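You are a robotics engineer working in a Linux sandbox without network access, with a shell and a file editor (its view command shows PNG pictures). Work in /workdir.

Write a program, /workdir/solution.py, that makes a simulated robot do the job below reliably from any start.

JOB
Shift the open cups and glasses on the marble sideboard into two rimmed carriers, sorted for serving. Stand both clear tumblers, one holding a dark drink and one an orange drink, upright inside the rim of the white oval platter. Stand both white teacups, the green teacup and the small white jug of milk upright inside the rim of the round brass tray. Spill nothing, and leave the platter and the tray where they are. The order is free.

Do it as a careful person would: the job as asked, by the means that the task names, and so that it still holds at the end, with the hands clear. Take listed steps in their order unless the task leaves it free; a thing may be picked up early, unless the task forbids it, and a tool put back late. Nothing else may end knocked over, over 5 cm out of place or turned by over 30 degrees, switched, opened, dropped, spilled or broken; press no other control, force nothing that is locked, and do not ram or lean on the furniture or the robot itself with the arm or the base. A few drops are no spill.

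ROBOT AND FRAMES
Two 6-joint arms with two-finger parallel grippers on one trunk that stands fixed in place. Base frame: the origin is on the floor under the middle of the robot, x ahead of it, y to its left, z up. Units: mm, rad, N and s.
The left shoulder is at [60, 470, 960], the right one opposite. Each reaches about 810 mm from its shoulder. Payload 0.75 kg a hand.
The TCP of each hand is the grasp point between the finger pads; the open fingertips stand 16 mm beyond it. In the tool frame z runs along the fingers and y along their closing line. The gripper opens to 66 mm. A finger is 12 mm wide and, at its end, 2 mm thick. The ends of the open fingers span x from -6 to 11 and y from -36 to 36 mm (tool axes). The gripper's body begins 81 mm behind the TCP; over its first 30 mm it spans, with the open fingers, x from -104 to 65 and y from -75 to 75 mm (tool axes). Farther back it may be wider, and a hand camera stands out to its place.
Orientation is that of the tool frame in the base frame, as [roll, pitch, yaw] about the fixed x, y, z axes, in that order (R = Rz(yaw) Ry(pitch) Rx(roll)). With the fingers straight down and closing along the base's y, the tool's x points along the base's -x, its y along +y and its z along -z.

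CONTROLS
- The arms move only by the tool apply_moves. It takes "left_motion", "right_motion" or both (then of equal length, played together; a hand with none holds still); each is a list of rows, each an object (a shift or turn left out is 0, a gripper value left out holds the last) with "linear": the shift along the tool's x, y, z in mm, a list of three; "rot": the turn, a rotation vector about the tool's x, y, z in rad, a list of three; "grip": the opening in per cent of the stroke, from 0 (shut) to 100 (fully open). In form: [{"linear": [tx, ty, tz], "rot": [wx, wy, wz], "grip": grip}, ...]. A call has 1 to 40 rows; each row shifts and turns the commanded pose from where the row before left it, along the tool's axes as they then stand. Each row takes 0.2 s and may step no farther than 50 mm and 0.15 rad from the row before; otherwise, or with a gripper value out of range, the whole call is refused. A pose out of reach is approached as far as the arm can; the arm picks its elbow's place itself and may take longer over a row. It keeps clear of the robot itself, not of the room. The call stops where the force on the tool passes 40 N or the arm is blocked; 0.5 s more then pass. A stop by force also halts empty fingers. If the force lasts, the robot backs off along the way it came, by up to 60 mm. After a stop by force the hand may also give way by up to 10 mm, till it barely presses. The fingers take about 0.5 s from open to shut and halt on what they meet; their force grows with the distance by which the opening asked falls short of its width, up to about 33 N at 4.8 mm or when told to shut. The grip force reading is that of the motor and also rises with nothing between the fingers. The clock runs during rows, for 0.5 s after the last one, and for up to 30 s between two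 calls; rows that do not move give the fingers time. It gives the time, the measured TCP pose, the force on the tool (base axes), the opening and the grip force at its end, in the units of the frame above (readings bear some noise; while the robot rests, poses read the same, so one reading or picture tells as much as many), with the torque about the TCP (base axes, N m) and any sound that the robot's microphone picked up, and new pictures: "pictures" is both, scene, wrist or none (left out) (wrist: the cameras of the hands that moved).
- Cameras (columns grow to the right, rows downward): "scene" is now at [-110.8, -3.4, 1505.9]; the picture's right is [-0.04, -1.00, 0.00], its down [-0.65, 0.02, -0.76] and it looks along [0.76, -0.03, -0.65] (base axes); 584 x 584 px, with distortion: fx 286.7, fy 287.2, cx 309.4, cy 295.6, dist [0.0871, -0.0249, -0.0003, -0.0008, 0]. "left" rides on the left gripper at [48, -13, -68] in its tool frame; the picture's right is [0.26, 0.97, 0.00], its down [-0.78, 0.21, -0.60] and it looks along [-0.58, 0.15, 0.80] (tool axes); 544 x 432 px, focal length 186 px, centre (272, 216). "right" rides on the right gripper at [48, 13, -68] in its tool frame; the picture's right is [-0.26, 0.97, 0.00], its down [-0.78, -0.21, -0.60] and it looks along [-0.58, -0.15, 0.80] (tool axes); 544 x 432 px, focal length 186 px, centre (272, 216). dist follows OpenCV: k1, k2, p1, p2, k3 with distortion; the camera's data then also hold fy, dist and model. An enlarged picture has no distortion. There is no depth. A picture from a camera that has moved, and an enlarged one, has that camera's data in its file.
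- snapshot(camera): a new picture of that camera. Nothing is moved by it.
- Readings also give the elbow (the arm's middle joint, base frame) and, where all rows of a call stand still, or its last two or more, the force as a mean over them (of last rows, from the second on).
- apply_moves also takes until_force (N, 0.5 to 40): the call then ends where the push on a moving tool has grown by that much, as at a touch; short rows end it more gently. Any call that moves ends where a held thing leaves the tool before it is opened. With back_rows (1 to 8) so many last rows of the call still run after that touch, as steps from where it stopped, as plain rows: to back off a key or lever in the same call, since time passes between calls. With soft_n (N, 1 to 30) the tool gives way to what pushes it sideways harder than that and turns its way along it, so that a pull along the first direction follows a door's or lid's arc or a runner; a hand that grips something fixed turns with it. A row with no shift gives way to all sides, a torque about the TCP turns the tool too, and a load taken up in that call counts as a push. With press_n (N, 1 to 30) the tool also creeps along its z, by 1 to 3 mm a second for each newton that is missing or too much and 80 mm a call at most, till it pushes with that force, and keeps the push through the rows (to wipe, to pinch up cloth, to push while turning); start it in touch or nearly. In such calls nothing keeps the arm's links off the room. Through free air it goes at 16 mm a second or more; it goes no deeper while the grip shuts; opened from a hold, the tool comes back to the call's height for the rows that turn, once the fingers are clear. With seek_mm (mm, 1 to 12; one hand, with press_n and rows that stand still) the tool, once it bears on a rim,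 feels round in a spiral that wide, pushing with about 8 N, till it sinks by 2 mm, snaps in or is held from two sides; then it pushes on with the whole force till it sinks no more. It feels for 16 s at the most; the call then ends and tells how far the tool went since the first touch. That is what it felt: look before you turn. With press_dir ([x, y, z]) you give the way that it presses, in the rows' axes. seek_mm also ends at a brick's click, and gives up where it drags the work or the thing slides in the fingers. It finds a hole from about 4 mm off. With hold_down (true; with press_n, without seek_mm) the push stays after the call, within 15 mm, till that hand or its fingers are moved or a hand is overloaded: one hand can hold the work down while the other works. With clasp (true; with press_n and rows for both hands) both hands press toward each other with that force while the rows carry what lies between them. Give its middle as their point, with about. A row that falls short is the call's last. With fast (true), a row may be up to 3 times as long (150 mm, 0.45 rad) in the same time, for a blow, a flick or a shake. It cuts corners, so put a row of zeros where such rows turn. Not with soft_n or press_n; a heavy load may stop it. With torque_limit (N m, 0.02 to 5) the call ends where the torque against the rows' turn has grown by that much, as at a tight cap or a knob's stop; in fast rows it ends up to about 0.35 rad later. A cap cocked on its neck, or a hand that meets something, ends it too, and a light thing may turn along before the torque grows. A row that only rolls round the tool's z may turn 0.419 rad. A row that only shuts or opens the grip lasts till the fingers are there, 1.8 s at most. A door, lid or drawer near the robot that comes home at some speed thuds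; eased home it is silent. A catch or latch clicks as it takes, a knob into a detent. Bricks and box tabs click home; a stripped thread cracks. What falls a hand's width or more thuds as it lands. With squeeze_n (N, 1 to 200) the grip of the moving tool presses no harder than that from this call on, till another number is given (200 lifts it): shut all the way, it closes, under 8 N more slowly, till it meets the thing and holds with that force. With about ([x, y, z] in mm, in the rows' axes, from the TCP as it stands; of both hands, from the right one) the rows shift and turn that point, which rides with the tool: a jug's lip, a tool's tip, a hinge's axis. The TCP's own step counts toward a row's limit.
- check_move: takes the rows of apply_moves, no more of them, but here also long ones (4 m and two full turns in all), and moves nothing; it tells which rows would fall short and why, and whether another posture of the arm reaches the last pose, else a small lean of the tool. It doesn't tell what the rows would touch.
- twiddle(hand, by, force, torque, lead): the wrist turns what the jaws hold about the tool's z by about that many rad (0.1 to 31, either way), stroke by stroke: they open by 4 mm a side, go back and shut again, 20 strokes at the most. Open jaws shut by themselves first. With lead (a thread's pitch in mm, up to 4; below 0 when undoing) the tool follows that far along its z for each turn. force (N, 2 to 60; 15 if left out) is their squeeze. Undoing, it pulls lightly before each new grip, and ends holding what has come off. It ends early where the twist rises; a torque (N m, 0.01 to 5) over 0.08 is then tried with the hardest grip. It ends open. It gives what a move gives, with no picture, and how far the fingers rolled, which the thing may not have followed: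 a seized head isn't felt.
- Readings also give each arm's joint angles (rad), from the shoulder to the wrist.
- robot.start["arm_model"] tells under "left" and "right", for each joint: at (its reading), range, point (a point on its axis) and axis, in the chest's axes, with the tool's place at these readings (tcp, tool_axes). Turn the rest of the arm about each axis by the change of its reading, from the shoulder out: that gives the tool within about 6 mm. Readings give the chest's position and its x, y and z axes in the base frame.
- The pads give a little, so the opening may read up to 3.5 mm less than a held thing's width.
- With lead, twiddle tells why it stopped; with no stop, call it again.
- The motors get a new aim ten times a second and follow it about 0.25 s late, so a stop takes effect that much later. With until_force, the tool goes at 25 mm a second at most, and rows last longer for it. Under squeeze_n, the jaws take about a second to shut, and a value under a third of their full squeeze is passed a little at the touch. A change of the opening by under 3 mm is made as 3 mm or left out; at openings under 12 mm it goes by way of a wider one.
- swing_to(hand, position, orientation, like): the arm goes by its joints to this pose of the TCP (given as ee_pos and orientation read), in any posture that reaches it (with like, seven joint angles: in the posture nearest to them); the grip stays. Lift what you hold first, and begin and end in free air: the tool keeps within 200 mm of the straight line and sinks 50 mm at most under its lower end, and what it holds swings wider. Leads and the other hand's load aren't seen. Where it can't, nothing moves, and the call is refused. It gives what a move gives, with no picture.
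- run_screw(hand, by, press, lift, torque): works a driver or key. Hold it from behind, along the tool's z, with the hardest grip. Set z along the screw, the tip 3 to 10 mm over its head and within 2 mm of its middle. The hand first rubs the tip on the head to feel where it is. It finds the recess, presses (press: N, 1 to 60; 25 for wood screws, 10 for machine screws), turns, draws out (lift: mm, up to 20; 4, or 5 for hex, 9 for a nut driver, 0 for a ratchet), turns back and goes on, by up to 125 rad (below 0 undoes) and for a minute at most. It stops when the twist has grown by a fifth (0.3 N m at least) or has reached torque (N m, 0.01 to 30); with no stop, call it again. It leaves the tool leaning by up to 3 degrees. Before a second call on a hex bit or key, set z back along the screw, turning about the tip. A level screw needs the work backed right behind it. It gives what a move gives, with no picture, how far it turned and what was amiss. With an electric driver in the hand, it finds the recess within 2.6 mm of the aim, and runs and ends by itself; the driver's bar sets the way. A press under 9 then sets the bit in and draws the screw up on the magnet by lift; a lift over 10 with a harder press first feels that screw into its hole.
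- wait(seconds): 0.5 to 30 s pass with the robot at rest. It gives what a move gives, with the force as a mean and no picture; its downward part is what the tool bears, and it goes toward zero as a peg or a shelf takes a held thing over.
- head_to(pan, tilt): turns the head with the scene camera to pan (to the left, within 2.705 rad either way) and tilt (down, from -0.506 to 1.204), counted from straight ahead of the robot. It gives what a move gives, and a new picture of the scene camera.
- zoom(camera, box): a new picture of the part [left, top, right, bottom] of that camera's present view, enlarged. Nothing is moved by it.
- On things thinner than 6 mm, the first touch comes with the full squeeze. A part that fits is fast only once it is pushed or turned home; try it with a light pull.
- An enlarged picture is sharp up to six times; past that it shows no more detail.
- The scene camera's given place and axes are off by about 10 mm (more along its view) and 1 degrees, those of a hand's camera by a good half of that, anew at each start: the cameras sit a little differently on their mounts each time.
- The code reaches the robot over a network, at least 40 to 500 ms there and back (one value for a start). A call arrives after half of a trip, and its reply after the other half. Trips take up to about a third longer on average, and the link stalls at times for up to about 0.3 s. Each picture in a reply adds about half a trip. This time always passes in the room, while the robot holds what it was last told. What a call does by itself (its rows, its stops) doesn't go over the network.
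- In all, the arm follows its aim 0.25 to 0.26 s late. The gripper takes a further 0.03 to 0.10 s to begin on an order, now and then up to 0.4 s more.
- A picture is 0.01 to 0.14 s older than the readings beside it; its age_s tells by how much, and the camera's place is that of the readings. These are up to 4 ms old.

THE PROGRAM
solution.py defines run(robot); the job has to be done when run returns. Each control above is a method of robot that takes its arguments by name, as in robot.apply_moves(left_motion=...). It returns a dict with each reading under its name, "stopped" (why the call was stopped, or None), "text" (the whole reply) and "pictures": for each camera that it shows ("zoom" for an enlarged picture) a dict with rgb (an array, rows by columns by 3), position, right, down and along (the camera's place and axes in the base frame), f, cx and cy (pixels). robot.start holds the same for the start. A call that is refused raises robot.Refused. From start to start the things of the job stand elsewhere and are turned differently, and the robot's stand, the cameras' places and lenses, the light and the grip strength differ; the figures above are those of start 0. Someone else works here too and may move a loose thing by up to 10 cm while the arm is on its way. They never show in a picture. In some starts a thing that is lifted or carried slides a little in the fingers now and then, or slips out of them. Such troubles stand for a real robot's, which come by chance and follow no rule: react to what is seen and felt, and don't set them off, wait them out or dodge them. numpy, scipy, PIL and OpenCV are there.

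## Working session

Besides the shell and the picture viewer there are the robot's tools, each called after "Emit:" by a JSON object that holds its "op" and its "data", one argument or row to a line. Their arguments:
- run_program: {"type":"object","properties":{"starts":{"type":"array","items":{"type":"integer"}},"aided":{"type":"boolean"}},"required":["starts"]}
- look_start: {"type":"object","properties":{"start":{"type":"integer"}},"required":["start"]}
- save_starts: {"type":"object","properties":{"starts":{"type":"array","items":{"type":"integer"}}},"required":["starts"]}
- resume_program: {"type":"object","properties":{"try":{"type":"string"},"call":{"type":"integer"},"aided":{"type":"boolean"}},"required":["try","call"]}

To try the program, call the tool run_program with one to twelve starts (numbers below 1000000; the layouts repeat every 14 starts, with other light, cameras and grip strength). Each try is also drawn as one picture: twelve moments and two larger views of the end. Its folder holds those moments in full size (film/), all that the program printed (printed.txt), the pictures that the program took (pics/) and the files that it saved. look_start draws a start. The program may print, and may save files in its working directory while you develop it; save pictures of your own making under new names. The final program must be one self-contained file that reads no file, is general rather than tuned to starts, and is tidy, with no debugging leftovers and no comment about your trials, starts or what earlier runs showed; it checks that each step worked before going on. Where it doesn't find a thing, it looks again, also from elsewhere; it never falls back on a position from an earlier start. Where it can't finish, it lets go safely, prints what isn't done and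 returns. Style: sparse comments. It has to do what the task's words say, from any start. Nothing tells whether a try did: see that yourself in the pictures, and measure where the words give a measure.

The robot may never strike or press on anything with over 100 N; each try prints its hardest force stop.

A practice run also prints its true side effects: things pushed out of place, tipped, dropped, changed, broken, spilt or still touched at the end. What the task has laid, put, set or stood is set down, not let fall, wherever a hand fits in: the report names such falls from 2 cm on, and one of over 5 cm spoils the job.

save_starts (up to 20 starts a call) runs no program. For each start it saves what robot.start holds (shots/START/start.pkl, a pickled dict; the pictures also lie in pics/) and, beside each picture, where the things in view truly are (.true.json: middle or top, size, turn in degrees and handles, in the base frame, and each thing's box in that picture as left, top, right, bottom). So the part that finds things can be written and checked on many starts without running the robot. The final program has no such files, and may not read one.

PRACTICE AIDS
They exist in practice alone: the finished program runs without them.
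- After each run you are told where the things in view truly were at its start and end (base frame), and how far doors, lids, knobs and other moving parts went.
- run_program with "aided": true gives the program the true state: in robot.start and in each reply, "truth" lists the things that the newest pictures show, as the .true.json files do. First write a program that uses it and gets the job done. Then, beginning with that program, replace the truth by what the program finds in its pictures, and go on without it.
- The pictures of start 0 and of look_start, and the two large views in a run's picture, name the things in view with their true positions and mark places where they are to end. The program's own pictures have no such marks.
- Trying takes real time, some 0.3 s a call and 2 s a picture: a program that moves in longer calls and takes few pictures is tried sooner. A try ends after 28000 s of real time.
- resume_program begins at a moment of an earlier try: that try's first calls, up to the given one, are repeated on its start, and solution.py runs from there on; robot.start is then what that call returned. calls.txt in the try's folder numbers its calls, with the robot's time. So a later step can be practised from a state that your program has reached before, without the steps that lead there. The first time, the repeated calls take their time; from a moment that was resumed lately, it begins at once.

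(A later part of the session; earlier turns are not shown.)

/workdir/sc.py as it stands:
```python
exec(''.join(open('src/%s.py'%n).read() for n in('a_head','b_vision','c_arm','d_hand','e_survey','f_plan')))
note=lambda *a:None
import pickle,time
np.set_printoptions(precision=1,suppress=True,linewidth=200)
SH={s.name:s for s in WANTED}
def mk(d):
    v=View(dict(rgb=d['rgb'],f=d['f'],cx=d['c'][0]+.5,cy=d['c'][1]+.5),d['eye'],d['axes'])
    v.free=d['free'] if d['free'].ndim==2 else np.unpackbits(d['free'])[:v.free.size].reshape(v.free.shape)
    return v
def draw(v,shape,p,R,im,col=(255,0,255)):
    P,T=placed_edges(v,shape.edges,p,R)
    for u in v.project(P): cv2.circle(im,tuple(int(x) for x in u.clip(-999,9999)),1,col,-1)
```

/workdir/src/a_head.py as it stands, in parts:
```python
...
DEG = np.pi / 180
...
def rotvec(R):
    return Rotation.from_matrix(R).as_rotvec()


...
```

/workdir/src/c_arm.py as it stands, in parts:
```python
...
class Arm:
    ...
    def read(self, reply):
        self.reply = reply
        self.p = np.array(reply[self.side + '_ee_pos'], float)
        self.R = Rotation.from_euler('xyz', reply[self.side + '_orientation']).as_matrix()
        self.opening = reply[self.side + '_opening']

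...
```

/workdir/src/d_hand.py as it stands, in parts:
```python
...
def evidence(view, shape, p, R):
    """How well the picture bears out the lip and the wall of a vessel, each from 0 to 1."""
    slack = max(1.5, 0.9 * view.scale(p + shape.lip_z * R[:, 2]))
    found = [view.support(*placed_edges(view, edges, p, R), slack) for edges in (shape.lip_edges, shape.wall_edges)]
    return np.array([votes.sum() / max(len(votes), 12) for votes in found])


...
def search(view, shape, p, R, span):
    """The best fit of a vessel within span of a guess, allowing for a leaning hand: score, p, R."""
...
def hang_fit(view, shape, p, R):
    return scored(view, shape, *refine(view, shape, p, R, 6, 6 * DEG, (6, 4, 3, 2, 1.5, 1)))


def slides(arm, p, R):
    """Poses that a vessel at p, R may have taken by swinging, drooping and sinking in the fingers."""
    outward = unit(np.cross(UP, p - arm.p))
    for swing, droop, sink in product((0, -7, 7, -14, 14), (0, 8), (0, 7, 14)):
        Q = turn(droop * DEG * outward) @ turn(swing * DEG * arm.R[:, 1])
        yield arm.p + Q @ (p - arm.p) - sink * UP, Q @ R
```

Emit:
{"op": "run_program", "data": {
  "starts": [40,36,32,44,45,47,49,51],
  "aided": true
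}}

```text
start 40: the program ran to its end; ended at 495 s after 406 calls; force stops 0; side effects: none; picture: runs/014_start40/film.png
truly, at the start (base frame, mm): tumbler middle [449.0, -464.0, 976.0], turned -84.0 degrees; platter top [435.0, -210.0, 936.0], turned 0.0 degrees; tumbler middle [336.0, -440.0, 976.0], turned 143.0 degrees; teacup middle [404.0, -588.0, 961.0], turned -149.0 degrees; brass tray top [420.0, 90.0, 933.0], turned -90.0 degrees; teacup middle [302.0, 349.0, 961.0], turned 149.0 degrees; teacup middle [430.0, 342.0, 961.0], turned 90.0 degrees; milk jug middle [304.0, 576.0, 980.0], turned 100.0 degrees; brass tray middle [420.0, 90.0, 943.0], turned -90.0 degrees; serving platter middle [435.0, -210.0, 944.0], turned 0.0 degrees; silk marigold middle [488.0, 319.0, 1181.0], turned -90.0 degrees; silk daisy middle [447.0, 357.0, 1181.0], turned -90.0 degrees; drawer key middle [265.0, 40.0, 842.0], turned to -0.0 degrees (shut 0.0, open 90.0); silk marigold middle [509.0, 308.0, 1205.0], turned -90.0 degrees; silk marigold middle [470.0, 344.0, 1212.0], turned -90.0 degrees; silk daisy middle [544.0, 312.0, 1183.0], turned -90.0 degrees
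truly, at the end (base frame, mm): tumbler middle [394.0, -209.0, 982.0], turned -41.0 degrees; platter top [435.0, -210.0, 936.0], turned 0.0 degrees; tumbler middle [481.0, -211.0, 982.0], turned 156.0 degrees; teacup middle [397.0, -8.0, 965.0], turned -147.0 degrees; brass tray top [420.0, 90.0, 933.0], turned -90.0 degrees; teacup middle [503.0, 84.0, 965.0], turned 159.0 degrees; teacup middle [457.0, 193.0, 965.0], turned 24.0 degrees; milk jug middle [351.0, 111.0, 984.0], turned -7.0 degrees; silk marigold middle [451.0, 481.0, 1183.0], turned -90.0 degrees; candle drawer ring middle [252.0, -695.0, 832.0], turned to 0.0 degrees (shut 0.0, open 120.0); silk marigold middle [483.0, 514.0, 1183.0], turned -90.0 degrees; silk marigold middle [446.0, 409.0, 1181.0], turned -90.0 degrees; linen drawer ring middle [252.0, 795.0, 832.0], turned to 0.0 degrees (shut 0.0, open 120.0); silk marigold middle [472.0, 487.0, 1217.0], turned -90.0 degrees; silk marigold middle [445.0, 436.0, 1219.0], turned -90.0 degrees; silk daisy middle [447.0, 357.0, 1181.0], turned -90.0 degrees
truly, parts that move: drawer key turns from 0 (shut) to 90 (open) degrees: -0 at the start, -0 to -0 on the way, -0 at the end; silver drawer ring turns from 0 (shut) to 120 (open) degrees: 0 at the start, 0 to 0 on the way, 0 at the end; linen drawer ring turns from 0 (shut) to 120 (open) degrees: 0 at the start, 0 to 0 on the way, 0 at the end; candle drawer ring turns from 0 (shut) to 120 (open) degrees: 0 at the start, 0 to 0 on the way, 0 at the end; candle drawer slides from 0 (shut) to 400 (open) mm: 0 at the start, 0 to 0 on the way, 0 at the end; silver drawer slides from 0 (shut) to 400 (open) mm: 0 at the start, 0 to 0 on the way, 0 at the end
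All six vessels stand on their carriers.

start 36: the program ran to its end; ended at 1015 s after 599 calls; force stops 0; side effects: none; picture: runs/014_start36/film.png
truly, at the start (base frame, mm): tumbler middle [516.0, -344.0, 976.0], turned 93.0 degrees; platter top [535.0, -110.0, 936.0], turned 0.0 degrees; tumbler middle [385.0, -336.0, 976.0], turned -88.0 degrees; teacup middle [467.0, -498.0, 961.0], turned 38.0 degrees; brass tray top [520.0, 190.0, 933.0], turned -90.0 degrees; teacup middle [410.0, 442.0, 961.0], turned 90.0 degrees; teacup middle [530.0, 442.0, 961.0], turned 90.0 degrees; milk jug middle [529.0, 707.0, 980.0], turned 4.0 degrees; brass tray middle [520.0, 190.0, 943.0], turned -90.0 degrees; silver drawer ring middle [352.0, -135.0, 832.0], turned to 0.0 degrees (shut 0.0, open 120.0); serving platter middle [535.0, -110.0, 944.0], turned 0.0 degrees; drawer key middle [365.0, 140.0, 842.0], turned to -0.0 degrees (shut 0.0, open 90.0); silk daisy middle [547.0, 457.0, 1181.0], turned -90.0 degrees; silk marigold middle [588.0, 419.0, 1181.0], turned -90.0 degrees; silk marigold middle [570.0, 444.0, 1212.0], turned -90.0 degrees; silk marigold middle [609.0, 408.0, 1205.0], turned -90.0 degrees
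truly, at the end (base frame, mm): tumbler middle [482.0, -111.0, 982.0], turned 113.0 degrees; tumbler middle [583.0, -113.0, 982.0], turned -68.0 degrees; teacup middle [474.0, 108.0, 965.0], turned 137.0 degrees; brass tray top [520.0, 190.0, 933.0], turned -90.0 degrees; teacup middle [620.0, 152.0, 965.0], turned 14.0 degrees; teacup middle [574.0, 275.0, 965.0], turned 26.0 degrees; milk jug middle [451.0, 225.0, 984.0], turned -27.0 degrees; candle drawer ring middle [352.0, -595.0, 832.0], turned to 0.0 degrees (shut 0.0, open 120.0); silk marigold middle [551.0, 581.0, 1183.0], turned -90.0 degrees; silk marigold middle [546.0, 509.0, 1181.0], turned -90.0 degrees; silk marigold middle [545.0, 536.0, 1219.0], turned -90.0 degrees; silk daisy middle [547.0, 457.0, 1181.0], turned -90.0 degrees; silver drawer ring middle [352.0, 435.0, 832.0], turned to 0.0 degrees (shut 0.0, open 120.0); silk marigold middle [583.0, 614.0, 1183.0], turned -90.0 degrees; silk marigold middle [572.0, 587.0, 1217.0], turned -90.0 degrees; linen drawer ring middle [352.0, 895.0, 832.0], turned to 0.0 degrees (shut 0.0, open 120.0)
truly, parts that move: silver drawer ring turns from 0 (shut) to 120 (open) degrees: 0 at the start, 0 to 0 on the way, 0 at the end; drawer key turns from 0 (shut) to 90 (open) degrees: -0 at the start, -0 to -0 on the way, -0 at the end; silver drawer ring turns from 0 (shut) to 120 (open) degrees: 0 at the start, 0 to 0 on the way, 0 at the end; silver drawer ring turns from 0 (shut) to 120 (open) degrees: 0 at the start, 0 to 0 on the way, 0 at the end; candle drawer ring turns from 0 (shut) to 120 (open) degrees: 0 at the start, 0 to 0 on the way, 0 at the end; linen drawer ring turns from 0 (shut) to 120 (open) degrees: 0 at the start, 0 to 0 on the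 way, 0 at the end; silver drawer slides from 0 (shut) to 400 (open) mm: 0 at the start, 0 to 0 on the way, 0 at the end; candle drawer slides from 0 (shut) to 400 (open) mm: 0 at the start, 0 to 0 on the way, 0 at the end
Trouble: the handle of the teacup points elsewhere.
Trouble: the teacup has slid in the fingers.
Trouble: the teacup has slid in the fingers.
Trouble: the milk jug has slid in the fingers.
All six vessels stand on their carriers.

start 32: the program ran to its end; ended at 520 s after 413 calls; force stops 0; side effects: none; picture: runs/014_start32/film.png
truly, at the start (base frame, mm): tumbler middle [555.0, -324.0, 976.0], turned 42.0 degrees; platter top [535.0, -110.0, 936.0], turned 0.0 degrees; tumbler middle [410.0, -290.0, 976.0], turned -90.0 degrees; teacup middle [394.0, -406.0, 961.0], turned -95.0 degrees; brass tray top [520.0, 190.0, 933.0], turned -90.0 degrees; teacup middle [379.0, 436.0, 961.0], turned -89.0 degrees; teacup middle [530.0, 442.0, 961.0], turned 90.0 degrees; milk jug middle [464.0, 651.0, 980.0], turned -172.0 degrees; candle drawer ring middle [352.0, -595.0, 832.0], turned to 0.0 degrees (shut 0.0, open 120.0); brass tray middle [520.0, 190.0, 943.0], turned -90.0 degrees; drawer key middle [365.0, 140.0, 842.0], turned to -0.0 degrees (shut 0.0, open 90.0); silk daisy middle [547.0, 457.0, 1181.0], turned -90.0 degrees; silk marigold middle [588.0, 419.0, 1181.0], turned -90.0 degrees; silk marigold middle [570.0, 444.0, 1212.0], turned -90.0 degrees; silk marigold middle [546.0, 509.0, 1181.0], turned -90.0 degrees; silk marigold middle [609.0, 408.0, 1205.0], turned -90.0 degrees
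truly, at the end (base frame, mm): tumbler middle [487.0, -110.0, 982.0], turned 82.0 degrees; tumbler middle [585.0, -111.0, 982.0], turned -113.0 degrees; teacup middle [484.0, 104.0, 965.0], turned 7.0 degrees; brass tray top [520.0, 190.0, 933.0], turned -90.0 degrees; teacup middle [605.0, 139.0, 965.0], turned -103.0 degrees; teacup middle [564.0, 283.0, 965.0], turned 15.0 degrees; milk jug middle [436.0, 244.0, 984.0], turned 100.0 degrees; candle drawer ring middle [352.0, -595.0, 832.0], turned to 0.0 degrees (shut 0.0, open 120.0); silk marigold middle [551.0, 581.0, 1183.0], turned -90.0 degrees; silk marigold middle [546.0, 509.0, 1181.0], turned -90.0 degrees; silk marigold middle [545.0, 536.0, 1219.0], turned -90.0 degrees; silver drawer ring middle [352.0, 435.0, 832.0], turned to 0.0 degrees (shut 0.0, open 120.0); silk daisy middle [547.0, 457.0, 1181.0], turned -90.0 degrees; silk marigold middle [572.0, 587.0, 1217.0], turned -90.0 degrees; silk marigold middle [583.0, 614.0, 1183.0], turned -90.0 degrees; linen drawer ring middle [352.0, 895.0, 832.0], turned to 0.0 degrees (shut 0.0, open 120.0)
truly, parts that move: candle drawer ring turns from 0 (shut) to 120 (open) degrees: 0 at the start, 0 to 0 on the way, 0 at the end; drawer key turns from 0 (shut) to 90 (open) degrees: -0 at the start, -0 to -0 on the way, -0 at the end; candle drawer slides from 0 (shut) to 400 (open) mm: 0 at the start, 0 to 0 on the way, 0 at the end; silver drawer ring turns from 0 (shut) to 120 (open) degrees: 0 at the start, 0 to 0 on the way, 0 at the end; linen drawer ring turns from 0 (shut) to 120 (open) degrees: 0 at the start, 0 to 0 on the way, 0 at the end; silver drawer slides from 0 (shut) to 400 (open) mm: 0 at the start, 0 to 0 on the way, 0 at the end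; silver drawer ring turns from 0 (shut) to 120 (open) degrees: 0 at the start, 0 to 0 on the way, 0 at the end; silver drawer ring turns from 0 (shut) to 120 (open) degrees: 0 at the start, 0 to 0 on the way, 0 at the end
All six vessels stand on their carriers.

start 44: the program ran to its end; ended at 609 s after 447 calls; force stops 0; side effects: none; picture: runs/014_start44/film.png
truly, at the start (base frame, mm): tumbler middle [570.0, -397.0, 976.0], turned 86.0 degrees; platter top [535.0, -110.0, 936.0], turned 0.0 degrees; tumbler middle [457.0, -359.0, 976.0], turned -122.0 degrees; teacup middle [541.0, -496.0, 961.0], turned -180.0 degrees; brass tray top [520.0, 190.0, 933.0], turned -90.0 degrees; teacup middle [399.0, 458.0, 961.0], turned -134.0 degrees; teacup middle [530.0, 442.0, 961.0], turned 90.0 degrees; milk jug middle [429.0, 651.0, 980.0], turned -16.0 degrees; candle drawer ring middle [352.0, -595.0, 832.0], turned to 0.0 degrees (shut 0.0, open 120.0); brass tray middle [520.0, 190.0, 943.0], turned -90.0 degrees; drawer key middle [365.0, 140.0, 842.0], turned to -0.0 degrees (shut 0.0, open 90.0); silk daisy middle [547.0, 457.0, 1181.0], turned -90.0 degrees; silk marigold middle [588.0, 419.0, 1181.0], turned -90.0 degrees; silk marigold middle [570.0, 444.0, 1212.0], turned -90.0 degrees; silk marigold middle [609.0, 408.0, 1205.0], turned -90.0 degrees; silk marigold middle [546.0, 509.0, 1181.0], turned -90.0 degrees
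truly, at the end (base frame, mm): tumbler middle [488.0, -115.0, 982.0], turned 118.0 degrees; tumbler middle [590.0, -109.0, 982.0], turned -97.0 degrees; teacup middle [467.0, 114.0, 965.0], turned 176.0 degrees; brass tray top [520.0, 190.0, 933.0], turned -90.0 degrees; teacup middle [597.0, 148.0, 965.0], turned 173.0 degrees; teacup middle [582.0, 280.0, 965.0], turned 3.0 degrees; milk jug middle [454.0, 229.0, 984.0], turned -42.0 degrees; candle drawer ring middle [352.0, -595.0, 832.0], turned to 0.0 degrees (shut 0.0, open 120.0); silk marigold middle [551.0, 581.0, 1183.0], turned -90.0 degrees; silk marigold middle [546.0, 509.0, 1181.0], turned -90.0 degrees; silk marigold middle [545.0, 536.0, 1219.0], turned -90.0 degrees; silk daisy middle [547.0, 457.0, 1181.0], turned -90.0 degrees; silver drawer ring middle [352.0, 435.0, 832.0], turned to 0.0 degrees (shut 0.0, open 120.0); silk marigold middle [572.0, 587.0, 1217.0], turned -90.0 degrees; silk marigold middle [583.0, 614.0, 1183.0], turned -90.0 degrees; linen drawer ring middle [352.0, 895.0, 832.0], turned to 0.0 degrees (shut 0.0, open 120.0)
truly, parts that move: candle drawer ring turns from 0 (shut) to 120 (open) degrees: 0 at the start, 0 to 0 on the way, 0 at the end; drawer key turns from 0 (shut) to 90 (open) degrees: -0 at the start, -0 to -0 on the way, -0 at the end; silver drawer ring turns from 0 (shut) to 120 (open) degrees: 0 at the start, 0 to 0 on the way, 0 at the end; linen drawer ring turns from 0 (shut) to 120 (open) degrees: 0 at the start, 0 to 0 on the way, 0 at the end; silver drawer slides from 0 (shut) to 400 (open) mm: 0 at the start, 0 to 0 on the way, 0 at the end; candle drawer slides from 0 (shut) to 400 (open) mm: 0 at the start, 0 to 0 on the way, 0 at the end
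Trouble: the teacup has slid in the fingers.
All six vessels stand on their carriers.

start 45: the program ran to its end; ended at 521 s after 392 calls; force stops 0; side effects: none; picture: runs/014_start45/film.png
truly, at the start (base frame, mm): tumbler middle [590.0, -451.0, 976.0], turned 153.0 degrees; platter top [535.0, -160.0, 936.0], turned 0.0 degrees; tumbler middle [447.0, -347.0, 976.0], turned -172.0 degrees; teacup middle [397.0, -566.0, 961.0], turned -143.0 degrees; brass tray top [520.0, 140.0, 933.0], turned -90.0 degrees; teacup middle [403.0, 421.0, 961.0], turned 55.0 degrees; teacup middle [530.0, 392.0, 961.0], turned 90.0 degrees; milk jug middle [501.0, 656.0, 980.0], turned 46.0 degrees; silk daisy middle [547.0, 407.0, 1181.0], turned -90.0 degrees; silk marigold middle [588.0, 369.0, 1181.0], turned -90.0 degrees; brass tray middle [520.0, 140.0, 943.0], turned -90.0 degrees; candle drawer ring middle [352.0, -645.0, 832.0], turned to 0.0 degrees (shut 0.0, open 120.0); silk marigold middle [570.0, 394.0, 1212.0], turned -90.0 degrees; silk marigold middle [609.0, 358.0, 1205.0], turned -90.0 degrees; drawer key middle [365.0, 90.0, 842.0], turned to -0.0 degrees (shut 0.0, open 90.0); silk marigold middle [546.0, 459.0, 1181.0], turned -90.0 degrees
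truly, at the end (base frame, mm): tumbler middle [485.0, -160.0, 982.0], turned -161.0 degrees; tumbler middle [585.0, -153.0, 982.0], turned -156.0 degrees; teacup middle [474.0, 48.0, 965.0], turned -168.0 degrees; brass tray top [520.0, 140.0, 933.0], turned -90.0 degrees; teacup middle [620.0, 124.0, 965.0], turned 53.0 degrees; teacup middle [572.0, 234.0, 965.0], turned 9.0 degrees; milk jug middle [453.0, 179.0, 984.0], turned -11.0 degrees; candle drawer ring middle [352.0, -645.0, 832.0], turned to 0.0 degrees (shut 0.0, open 120.0); silk marigold middle [551.0, 531.0, 1183.0], turned -90.0 degrees; silk marigold middle [546.0, 459.0, 1181.0], turned -90.0 degrees; linen drawer ring middle [352.0, 845.0, 832.0], turned to 0.0 degrees (shut 0.0, open 120.0); silk marigold middle [545.0, 486.0, 1219.0], turned -90.0 degrees; silk marigold middle [583.0, 564.0, 1183.0], turned -90.0 degrees; silk marigold middle [572.0, 537.0, 1217.0], turned -90.0 degrees; silk daisy middle [547.0, 407.0, 1181.0], turned -90.0 degrees; silver drawer ring middle [352.0, 385.0, 832.0], turned to 0.0 degrees (shut 0.0, open 120.0)
truly, parts that move: candle drawer ring turns from 0 (shut) to 120 (open) degrees: 0 at the start, 0 to 0 on the way, 0 at the end; drawer key turns from 0 (shut) to 90 (open) degrees: -0 at the start, -0 to -0 on the way, -0 at the end; linen drawer ring turns from 0 (shut) to 120 (open) degrees: 0 at the start, 0 to 0 on the way, 0 at the end; silver drawer ring turns from 0 (shut) to 120 (open) degrees: 0 at the start, 0 to 0 on the way, 0 at the end; silver drawer slides from 0 (shut) to 400 (open) mm: 0 at the start, 0 to 0 on the way, 0 at the end; candle drawer slides from 0 (shut) to 400 (open) mm: 0 at the start, 0 to 0 on the way, 0 at the end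; linen drawer slides from 0 (shut) to 400 (open) mm: 0 at the start, 0 to 0 on the way, 0 at the end
All six vessels stand on their carriers.

start 47: the program ran to its end; ended at 540 s after 416 calls; force stops 0; side effects: none; picture: runs/014_start47/film.png
truly, at the start (base frame, mm): tumbler middle [519.0, -414.0, 976.0], turned 161.0 degrees; platter top [535.0, -210.0, 936.0], turned 0.0 degrees; tumbler middle [410.0, -390.0, 976.0], turned -90.0 degrees; teacup middle [547.0, -619.0, 961.0], turned -51.0 degrees; brass tray top [520.0, 90.0, 933.0], turned -90.0 degrees; teacup middle [385.0, 357.0, 961.0], turned 104.0 degrees; teacup middle [530.0, 342.0, 961.0], turned 90.0 degrees; milk jug middle [389.0, 567.0, 980.0], turned 65.0 degrees; drawer key middle [365.0, 40.0, 842.0], turned to -0.0 degrees (shut 0.0, open 90.0); brass tray middle [520.0, 90.0, 943.0], turned -90.0 degrees; silver drawer ring middle [352.0, -235.0, 832.0], turned to 0.0 degrees (shut 0.0, open 120.0); silk daisy middle [547.0, 357.0, 1181.0], turned -90.0 degrees; serving platter middle [535.0, -210.0, 944.0], turned 0.0 degrees; silk marigold middle [588.0, 319.0, 1181.0], turned -90.0 degrees; silk marigold middle [570.0, 344.0, 1212.0], turned -90.0 degrees; silk marigold middle [546.0, 409.0, 1181.0], turned -90.0 degrees
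truly, at the end (base frame, mm): tumbler middle [493.0, -208.0, 982.0], turned 162.0 degrees; tumbler middle [585.0, -214.0, 982.0], turned -126.0 degrees; teacup middle [523.0, 3.0, 965.0], turned 15.0 degrees; brass tray top [520.0, 90.0, 933.0], turned -90.0 degrees; teacup middle [599.0, 90.0, 965.0], turned 145.0 degrees; teacup middle [551.0, 420.0, 961.0], turned 89.0 degrees; milk jug middle [550.0, 181.0, 984.0], turned -19.0 degrees; candle drawer ring middle [352.0, -695.0, 832.0], turned to 0.0 degrees (shut 0.0, open 120.0); linen drawer ring middle [352.0, 795.0, 832.0], turned to 0.0 degrees (shut 0.0, open 120.0); silk marigold middle [551.0, 481.0, 1183.0], turned -90.0 degrees; silk marigold middle [546.0, 409.0, 1181.0], turned -90.0 degrees; silk marigold middle [583.0, 514.0, 1183.0], turned -90.0 degrees; silk marigold middle [545.0, 436.0, 1219.0], turned -90.0 degrees; silk marigold middle [572.0, 487.0, 1217.0], turned -90.0 degrees
truly, parts that move: drawer key turns from 0 (shut) to 90 (open) degrees: -0 at the start, -0 to -0 on the way, -0 at the end; silver drawer ring turns from 0 (shut) to 120 (open) degrees: 0 at the start, 0 to 0 on the way, 0 at the end; linen drawer ring turns from 0 (shut) to 120 (open) degrees: 0 at the start, 0 to 0 on the way, 0 at the end; candle drawer ring turns from 0 (shut) to 120 (open) degrees: 0 at the start, 0 to 0 on the way, 0 at the end; silver drawer slides from 0 (shut) to 400 (open) mm: 0 at the start, 0 to 0 on the way, 0 at the end; candle drawer slides from 0 (shut) to 400 (open) mm: 0 at the start, 0 to 0 on the way, 0 at the end
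Trouble: the tumbler has slid in the fingers.
Trouble: the teacup is not seen where it was.
Not done. Not on its carrier: ['teacup']. Not found: [].

start 49: the program ran to its end; ended at 649 s after 449 calls; force stops 0; side effects: none; picture: runs/014_start49/film.png
truly, at the start (base frame, mm): tumbler middle [512.0, -317.0, 976.0], turned 104.0 degrees; platter top [435.0, -110.0, 936.0], turned 0.0 degrees; tumbler middle [298.0, -334.0, 976.0], turned -56.0 degrees; teacup middle [310.0, -526.0, 961.0], turned -110.0 degrees; brass tray top [438.0, 196.0, 933.0], turned -179.0 degrees; teacup middle [310.0, 442.0, 961.0], turned 90.0 degrees; teacup middle [430.0, 442.0, 961.0], turned 90.0 degrees; milk jug middle [342.0, 607.0, 980.0], turned -118.0 degrees; brass tray middle [438.0, 196.0, 943.0], turned -179.0 degrees; silk marigold middle [488.0, 419.0, 1181.0], turned -90.0 degrees; silk marigold middle [584.0, -377.0, 1182.0], turned -90.0 degrees; silk daisy middle [447.0, 457.0, 1181.0], turned -90.0 degrees; silk marigold middle [509.0, 408.0, 1205.0], turned -90.0 degrees; silk marigold middle [579.0, -324.0, 1181.0], turned -90.0 degrees; silk marigold middle [578.0, -350.0, 1208.0], turned -90.0 degrees; silk marigold middle [470.0, 444.0, 1212.0], turned -90.0 degrees
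truly, at the end (base frame, mm): tumbler middle [388.0, -115.0, 982.0], turned -167.0 degrees; tumbler middle [484.0, -110.0, 982.0], turned -44.0 degrees; teacup middle [417.0, 113.0, 965.0], turned 18.0 degrees; brass tray top [438.0, 196.0, 933.0], turned -179.0 degrees; teacup middle [527.0, 171.0, 965.0], turned 89.0 degrees; teacup middle [494.0, 291.0, 965.0], turned 26.0 degrees; milk jug middle [341.0, 221.0, 984.0], turned -122.0 degrees; silk marigold middle [451.0, 581.0, 1183.0], turned -90.0 degrees; silk marigold middle [446.0, 509.0, 1181.0], turned -90.0 degrees; silk marigold middle [445.0, 536.0, 1219.0], turned -90.0 degrees; silk marigold middle [483.0, 614.0, 1183.0], turned -90.0 degrees; candle drawer ring middle [252.0, -595.0, 832.0], turned to 0.0 degrees (shut 0.0, open 120.0); silk daisy middle [447.0, 457.0, 1181.0], turned -90.0 degrees; silk marigold middle [472.0, 587.0, 1217.0], turned -90.0 degrees; silver drawer ring middle [252.0, 435.0, 832.0], turned to 0.0 degrees (shut 0.0, open 120.0); silk marigold middle [467.0, 485.0, 1241.0], turned -90.0 degrees
truly, parts that move: drawer key turns from 0 (shut) to 90 (open) degrees: -0 at the start, -0 to -0 on the way, -0 at the end; candle drawer ring turns from 0 (shut) to 120 (open) degrees: 0 at the start, 0 to 0 on the way, 0 at the end; silver drawer ring turns from 0 (shut) to 120 (open) degrees: 0 at the start, 0 to 0 on the way, 0 at the end; silver drawer slides from 0 (shut) to 400 (open) mm: 0 at the start, 0 to 0 on the way, 0 at the end; candle drawer slides from 0 (shut) to 400 (open) mm: 0 at the start, 0 to 0 on the way, 0 at the end
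Trouble: the tumbler has slid in the fingers.
Trouble: the handle of the milk jug points elsewhere.
All six vessels stand on their carriers.

start 51: the program ran to its end; ended at 496 s after 392 calls; force stops 0; side effects: none; picture: runs/014_start51/film.png
truly, at the start (base frame, mm): tumbler middle [534.0, -350.0, 976.0], turned 98.0 degrees; platter top [485.0, -160.0, 936.0], turned 0.0 degrees; tumbler middle [358.0, -350.0, 976.0], turned -156.0 degrees; teacup middle [511.0, -552.0, 961.0], turned -84.0 degrees; brass tray top [470.0, 140.0, 933.0], turned -90.0 degrees; teacup middle [349.0, 397.0, 961.0], turned -145.0 degrees; teacup middle [480.0, 392.0, 961.0], turned 90.0 degrees; milk jug middle [354.0, 616.0, 980.0], turned 95.0 degrees; brass tray middle [470.0, 140.0, 943.0], turned -90.0 degrees; silk daisy middle [497.0, 407.0, 1181.0], turned -90.0 degrees; silk marigold middle [538.0, 369.0, 1181.0], turned -90.0 degrees; serving platter middle [485.0, -160.0, 944.0], turned 0.0 degrees; silk marigold middle [520.0, 394.0, 1212.0], turned -90.0 degrees; silk marigold middle [559.0, 358.0, 1205.0], turned -90.0 degrees; drawer key middle [315.0, 90.0, 842.0], turned to -0.0 degrees (shut 0.0, open 90.0); silk marigold middle [496.0, 459.0, 1181.0], turned -90.0 degrees
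truly, at the end (base frame, mm): tumbler middle [434.0, -159.0, 982.0], turned 115.0 degrees; tumbler middle [533.0, -159.0, 982.0], turned -142.0 degrees; teacup middle [451.0, 56.0, 965.0], turned 22.0 degrees; brass tray top [470.0, 140.0, 933.0], turned -90.0 degrees; teacup middle [553.0, 112.0, 965.0], turned -178.0 degrees; teacup middle [509.0, 235.0, 965.0], turned 12.0 degrees; milk jug middle [403.0, 176.0, 984.0], turned -1.0 degrees; candle drawer ring middle [302.0, -645.0, 832.0], turned to 0.0 degrees (shut 0.0, open 120.0); silk marigold middle [501.0, 531.0, 1183.0], turned -90.0 degrees; silk marigold middle [496.0, 459.0, 1181.0], turned -90.0 degrees; silk marigold middle [495.0, 486.0, 1219.0], turned -90.0 degrees; silk marigold middle [533.0, 564.0, 1183.0], turned -90.0 degrees; silk marigold middle [522.0, 537.0, 1217.0], turned -90.0 degrees; linen drawer ring middle [302.0, 845.0, 832.0], turned to 0.0 degrees (shut 0.0, open 120.0); silk daisy middle [497.0, 407.0, 1181.0], turned -90.0 degrees; silver drawer ring middle [302.0, 385.0, 832.0], turned to 0.0 degrees (shut 0.0, open 120.0)
truly, parts that move: drawer key turns from 0 (shut) to 90 (open) degrees: -0 at the start, -0 to -0 on the way, -0 at the end; silver drawer ring turns from 0 (shut) to 120 (open) degrees: 0 at the start, 0 to 0 on the way, 0 at the end; candle drawer ring turns from 0 (shut) to 120 (open) degrees: 0 at the start, 0 to 0 on the way, 0 at the end; linen drawer ring turns from 0 (shut) to 120 (open) degrees: 0 at the start, 0 to 0 on the way, 0 at the end; silver drawer slides from 0 (shut) to 400 (open) mm: 0 at the start, 0 to 0 on the way, 0 at the end; candle drawer slides from 0 (shut) to 400 (open) mm: 0 at the start, 0 to 0 on the way, 0 at the end
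All six vessels stand on their carriers.
```

```bash
cd /workdir; cat > tr.sh <<'E'
#!/bin/bash
# tr.sh run [before] [pattern]
sed 's/np.float64//g; s/array//g; s/  */ /g; s/\[ /[/g; s/ \]/]/g' runs/$1/log.txt | grep -E "^(${3:-PLAN|shut|hang|TROUBLE|hover})" | sed -E "s/\('TRUE', //; s/ cost [0-9.]+//; s/ phi [-0-9.]+//" | grep -B${2:-4} -A${4:-0} TROUBLE | cut -c1-170
E
chmod +x tr.sh; for s in 36 44 47 49; do echo "== $s"; ./tr.sh 014_start$s 5; done
```

```text
== 36
PLAN left teacup [418.4 433.3 930.] -> [615. 145.9 948.] tilt 40.37 top 39.00
hover 0.85 off [-13.6 -10.7 1.9] vs expected [-13.6 -10.7 1.9] lean [-3.6 2. 2.9]
TROUBLE the handle of the teacup points elsewhere
--
PLAN right teacup [467.8 -508.9 930.] -> [486.1 104. 948.] tilt 54.23 top 39.00
hover 0.82 off [-10. 1.5 2.3] vs expected [3.8 3. 1.6] lean [0.8 -1. -3.]
shut 7.30 19.90
hang 0.73 foot [-2.5 2.9 0.8] rot [0.1 -1.4 0.] open 6.90 depth 19.58 twist 1.82 ([455.6, -504. , 945.]), 4)
hang 0.69 foot [4. 3.3 -0.8] rot [1.7 0.3 0.] open 4.00 depth 17.51 twist 2.29 ([400.3, -326.7, 938.]), 10)
TROUBLE the teacup has slid in the fingers
--
hover 0.86 off [-5. -0.5 1.9] vs expected [4.9 -0.2 -0.4] lean [0.6 -0.7 -0.9]
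shut 7.30 20.00
hang 0.73 foot [-2.5 1.5 1.1] rot [1.3 -2. 0.] open 6.60 depth 18.81 twist 2.41 ([408.1, -324.7, 948.]), 6)
hang 0.79 foot [0.6 -0.2 0.5] rot [-0.3 -1.2 -0.2] open 6.60 depth 19.49 twist 3.41 ([414., -269., 945.]), 4)
hang 0.71 foot [3.1 1.5 2.7] rot [-1.1 -1. 0.] open 4.00 depth 23.15 twist 3.76 ([488.2, -85.3, 958.]), 13)
TROUBLE the teacup has slid in the fingers
--
hang 0.73 foot [-0.5 0.1 -0.3] rot [-0.2 0.4 -0.] open 5.90 depth 33.16 twist 1.70 ([483., -111., 950.]), 2)
PLAN left milk jug [517.9 709.6 930.] -> [443. 227.5 948.] tilt 26.07 top 39.00
hover 0.72 off [-0.4 -12.2 4.] vs expected [8. -11.7 1.8] lean [-2.9 -0.9 2.6]
shut 5.60 19.20
hang 0.76 foot [0.1 -0.6 -14.9] rot [0.6 2.6 -0.7] open 4.30 depth 9.25 twist 2.50 ([511.4, 707.2, 931.5]), 3)
TROUBLE the milk jug has slid in the fingers
== 44
hover 0.88 off [8.2 -21.5 -0.2] vs expected [1.2 -21.7 -7.6] lean [-2.2 -1.8 -0.]
shut 7.00 33.00
hang 0.45 foot [1.1 -2.8 0.] rot [2.5 0.5 0.1] open 6.60 depth 16.95 twist 2.30 ([554.9, -500.2, 945.]), 3)
hang 0.47 foot [0.8 0.3 0.5] rot [0.8 -1.4 0.1] open 6.60 depth 18.04 twist 3.33 ([455.8, -341.7, 944.]), 1)
hang 0.38 foot [0.2 -0.1 0.5] rot [0.3 -0.7 0.] open 6.60 depth 18.86 twist 3.84 ([460.7, -286.3, 944.]), 1)
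TROUBLE the teacup has slid in the fingers
== 47
PLAN right tumbler [419. -385.6 930.] -> [593.5 -201.8 951.] tilt 33.12 top 39.00
hover 0.76 off [-1.4 -13.5 2.1] vs expected [-1.4 -13.5 2.1] lean [-3.8 -4.3 0.]
shut 7.00 24.20
hang 0.71 foot [7.7 -1.2 2.] rot [0.7 -4.7 0.1] open 4.30 depth 24.88 twist 3.85 ([423., -394., 944.]), 8)
TROUBLE the tumbler has slid in the fingers
--
hang 0.74 foot [0.4 0.2 -0.9] rot [0.8 0. 1.1] open 4.70 depth 17.85 twist 2.64 ([521.8, 118.6, 959.]), 2)
hang 0.78 foot [0.5 0.3 0.3] rot [0.2 -0.6 0.] open 4.70 depth 18.47 twist 3.21 ([604.6, 86.5, 951.]), 3)
hang 0.80 foot [-0.3 -0.2 0.1] rot [-0.3 0.1 -1.2] open 4.70 depth 18.40 twist 2.97 ([608.6, 84.5, 950.]), 3)
PLAN left teacup [531.1 341. 930.] -> [535.1 192.1 948.] tilt 47.29 top 39.00
hover 0.28 off [10.6 4. -6.4] vs expected [23.7 15.1 -5.7] lean [-5. -0.8 0.]
TROUBLE the teacup is not seen where it was
== 49
hang 0.82 foot [-0.3 -0.4 0.] rot [-0.8 0.4 -0.] open 3.60 depth 11.83 twist 7.41 ([477.3, 286.3, 955.]), 5)
PLAN right tumbler [518.9 -308.8 930.] -> [388.5 -101.6 951.] tilt 33.12 top 39.00
hover 0.82 off [-3.3 -4.7 4.8] vs expected [-7.6 6.3 10.3] lean [1.9 -1.2 0.]
shut 4.80 33.20
hang 0.79 foot [0.2 3.3 -12.1] rot [0.9 0.5 -0.] open 7.00 depth 10.46 twist 1.42 ([516., -313., 935.]), 1)
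TROUBLE the tumbler has slid in the fingers
--
hang 0.80 foot [0.1 1.7 -0.3] rot [1.2 -0.3 -0.] open 4.30 depth 23.53 twist 3.76 ([408., -295., 944.]), 1)
hang 0.74 foot [0.7 -0.8 0.4] rot [-0.6 -0.5 0.] open 4.30 depth 24.40 twist 3.26 ([380., -106., 947.]), 2)
hang 0.73 foot [0.2 -0.1 -0.1] rot [-0.1 -0.2 0.] open 4.30 depth 24.40 twist 3.25 ([386., -116., 947.]), 2)
PLAN left milk jug [347.3 630.3 930.] -> [354.2 246.8 948.] tilt 33.05 top 39.00
hover 0.58 off [-5.7 6.1 4.7] vs expected [-15.2 13.1 -4.9] lean [4.6 2.6 -1.6]
TROUBLE the handle of the milk jug points elsewhere
```

View /workdir/runs/014_start47/film/11_540s.png

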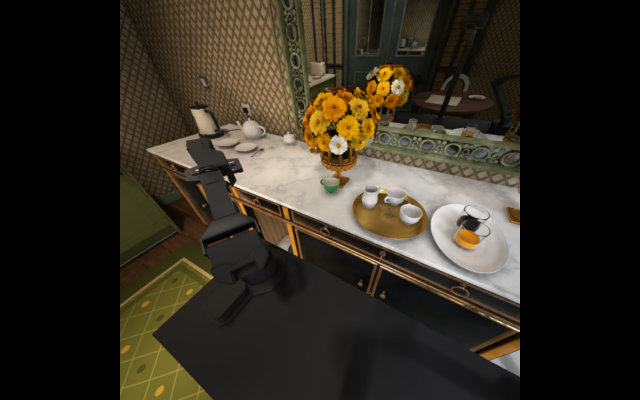

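```bash
cd /workdir && cat > hg.py <<'E'
exec(open('sc.py').read())
import re,glob
class A: pass
def hangs(run):
    L=[l for l in open(f'runs/{run}/log.txt') if l.startswith('hang')]
    out=[]
    for k,l in enumerate(L):
        m=re.search(r"array\(\[(.*?)\]\), (\d+)",l)
        out.append(dict(file=f'runs/{run}/hang{k+1:03d}.pkl',score=float(l.split()[1]),tilt=int(m.group(2)) if m else -1,z=float(m.group(1).split(',')[2]) if m else 0,line=l))
    return out
def load(h):
    d=pickle.load(open(h['file'],'rb'));a=A();a.p,a.R=d['p'],d['R']
    return d,a,mk(d),SH[d['shape']],a.p+a.R@d['h'],a.R@d['H']
E
cat > /tmp/t.py <<'E'
exec(open('hg.py').read())
H=[h for r in sorted(glob.glob('runs/014*')) for h in hangs(r[5:])]
print(len(H),'scores',np.percentile([h['score'] for h in H],[0,2,5,10,50]),'tilts',np.bincount([max(h['tilt'],0) for h in H]))
sel=[h for h in H if h['tilt']>=8]+sorted(H,key=lambda h:h['score'])[:2]
ims=[]
for h in sel[:8]:
    d,a,v,shape,p,R=load(h)
    s,q,Q=max((hang_fit(v,shape,*g) for g in slides(a,p,R)),key=lambda f:f[0])
    print(h['file'],shape.name,h['score'],h['tilt'],h['z'],'->%.2f'%s,q-p,rotvec(Q@R.T)/DEG,evidence(v,shape,q,Q))
    im=v.rgb.copy();im[v.free==0]//=2;draw(v,shape,q,Q,im);ims.append(im[:300][::-1,::-1])
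while len(ims)%3: ims.append(ims[0]*0)
cv2.imwrite('/tmp/m.png',np.vstack([np.hstack(ims[k:k+3]) for k in range(0,len(ims),3)])[...,::-1])
E
python3 - < /tmp/t.py; for s in 36 49; do sed 's/np.float64//g; s/array//g; s/  */ /g; s/\[ /[/g; s/\.0//g' runs/014_start$s/log.txt | grep -E "^(SURVEY|TROUBLE)" | sed -E "s/\('brass.*tall urn', [^)]*\), //" | cut -c1-260 | grep -B1 -A1 "points else"; done
```

```text
212 scores [0.4 0.5 0.6 0.6 0.8] tilts [16 78 56 25 24  4  3  3  1  0  1  0  0  1]
runs/014_start36/hang014.pkl teacup 0.69 10 938.0 ->0.69 [ 4.   3.3 -0.8] [1.7 0.3 0. ] [0.7 0.7]
runs/014_start36/hang017.pkl teacup 0.71 13 958.0 ->0.71 [3.1 1.5 2.7] [-1.1 -1.   0. ] [0.8 0.5]
runs/014_start47/hang001.pkl tumbler 0.71 8 944.0 ->0.71 [ 7.7 -1.2  2. ] [ 0.7 -4.7  0.1] [0.6 0.9]
runs/014_start44/hang015.pkl teacup 0.38 1 944.0 ->0.38 [ 0.2 -0.1  0.5] [ 0.3 -0.7  0. ] [0.2 0.8]
runs/014_start47/hang002.pkl tumbler 0.43 1 946.0 ->0.43 [-6.1 -1.8  1.8] [ 1.1  4.1 -0.1] [0.4 0.4]
SURVEY [('teacup', [418, 433, 930], 90, 0.87), ('tumbler', [395, -341, 930], 0, 0.86), ('teacup', [540, 436, 930], 90, 0.8), ('teacup', [468, -509, 930], 40, 0.71), ('tumbler', [526, -349, 930], 0, 0.71), ('milk jug', [517, 709, 930], 5, 0.66)]
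TROUBLE the handle of the teacup points elsewhere
SURVEY [('teacup', [418, 433, 930], 90, 0.89), ('tumbler', [395, -341, 930], 0, 0.86), ('teacup', [540, 436, 930], 90, 0.81), ('teacup', [468, -509, 930], 40, 0.73), ('tumbler', [526, -349, 930], 0, 0.69), ('milk jug', [517, 709, 930], 5, 0.68)]
SURVEY [('teacup', [405, 116, 933], 20, 0.94), ('teacup', [485, 297, 933], 25, 0.81), ('tumbler', [397, -107, 936], 0, 0.79), ('teacup', [528, 168, 933], 90, 0.76), ('tumbler', [493, -101, 936], 0, 0.73), ('milk jug', [347, 630, 930], 70, 0.71)]
TROUBLE the handle of the milk jug points elsewhere
SURVEY [('teacup', [405, 116, 933], 20, 0.93), ('tumbler', [398, -107, 936], 0, 0.8), ('teacup', [485, 297, 933], 25, 0.8), ('tumbler', [494, -101, 936], 0, 0.77), ('teacup', [528, 168, 933], 90, 0.73), ('milk jug', [347, 630, 930], -100, 0.72)]
```

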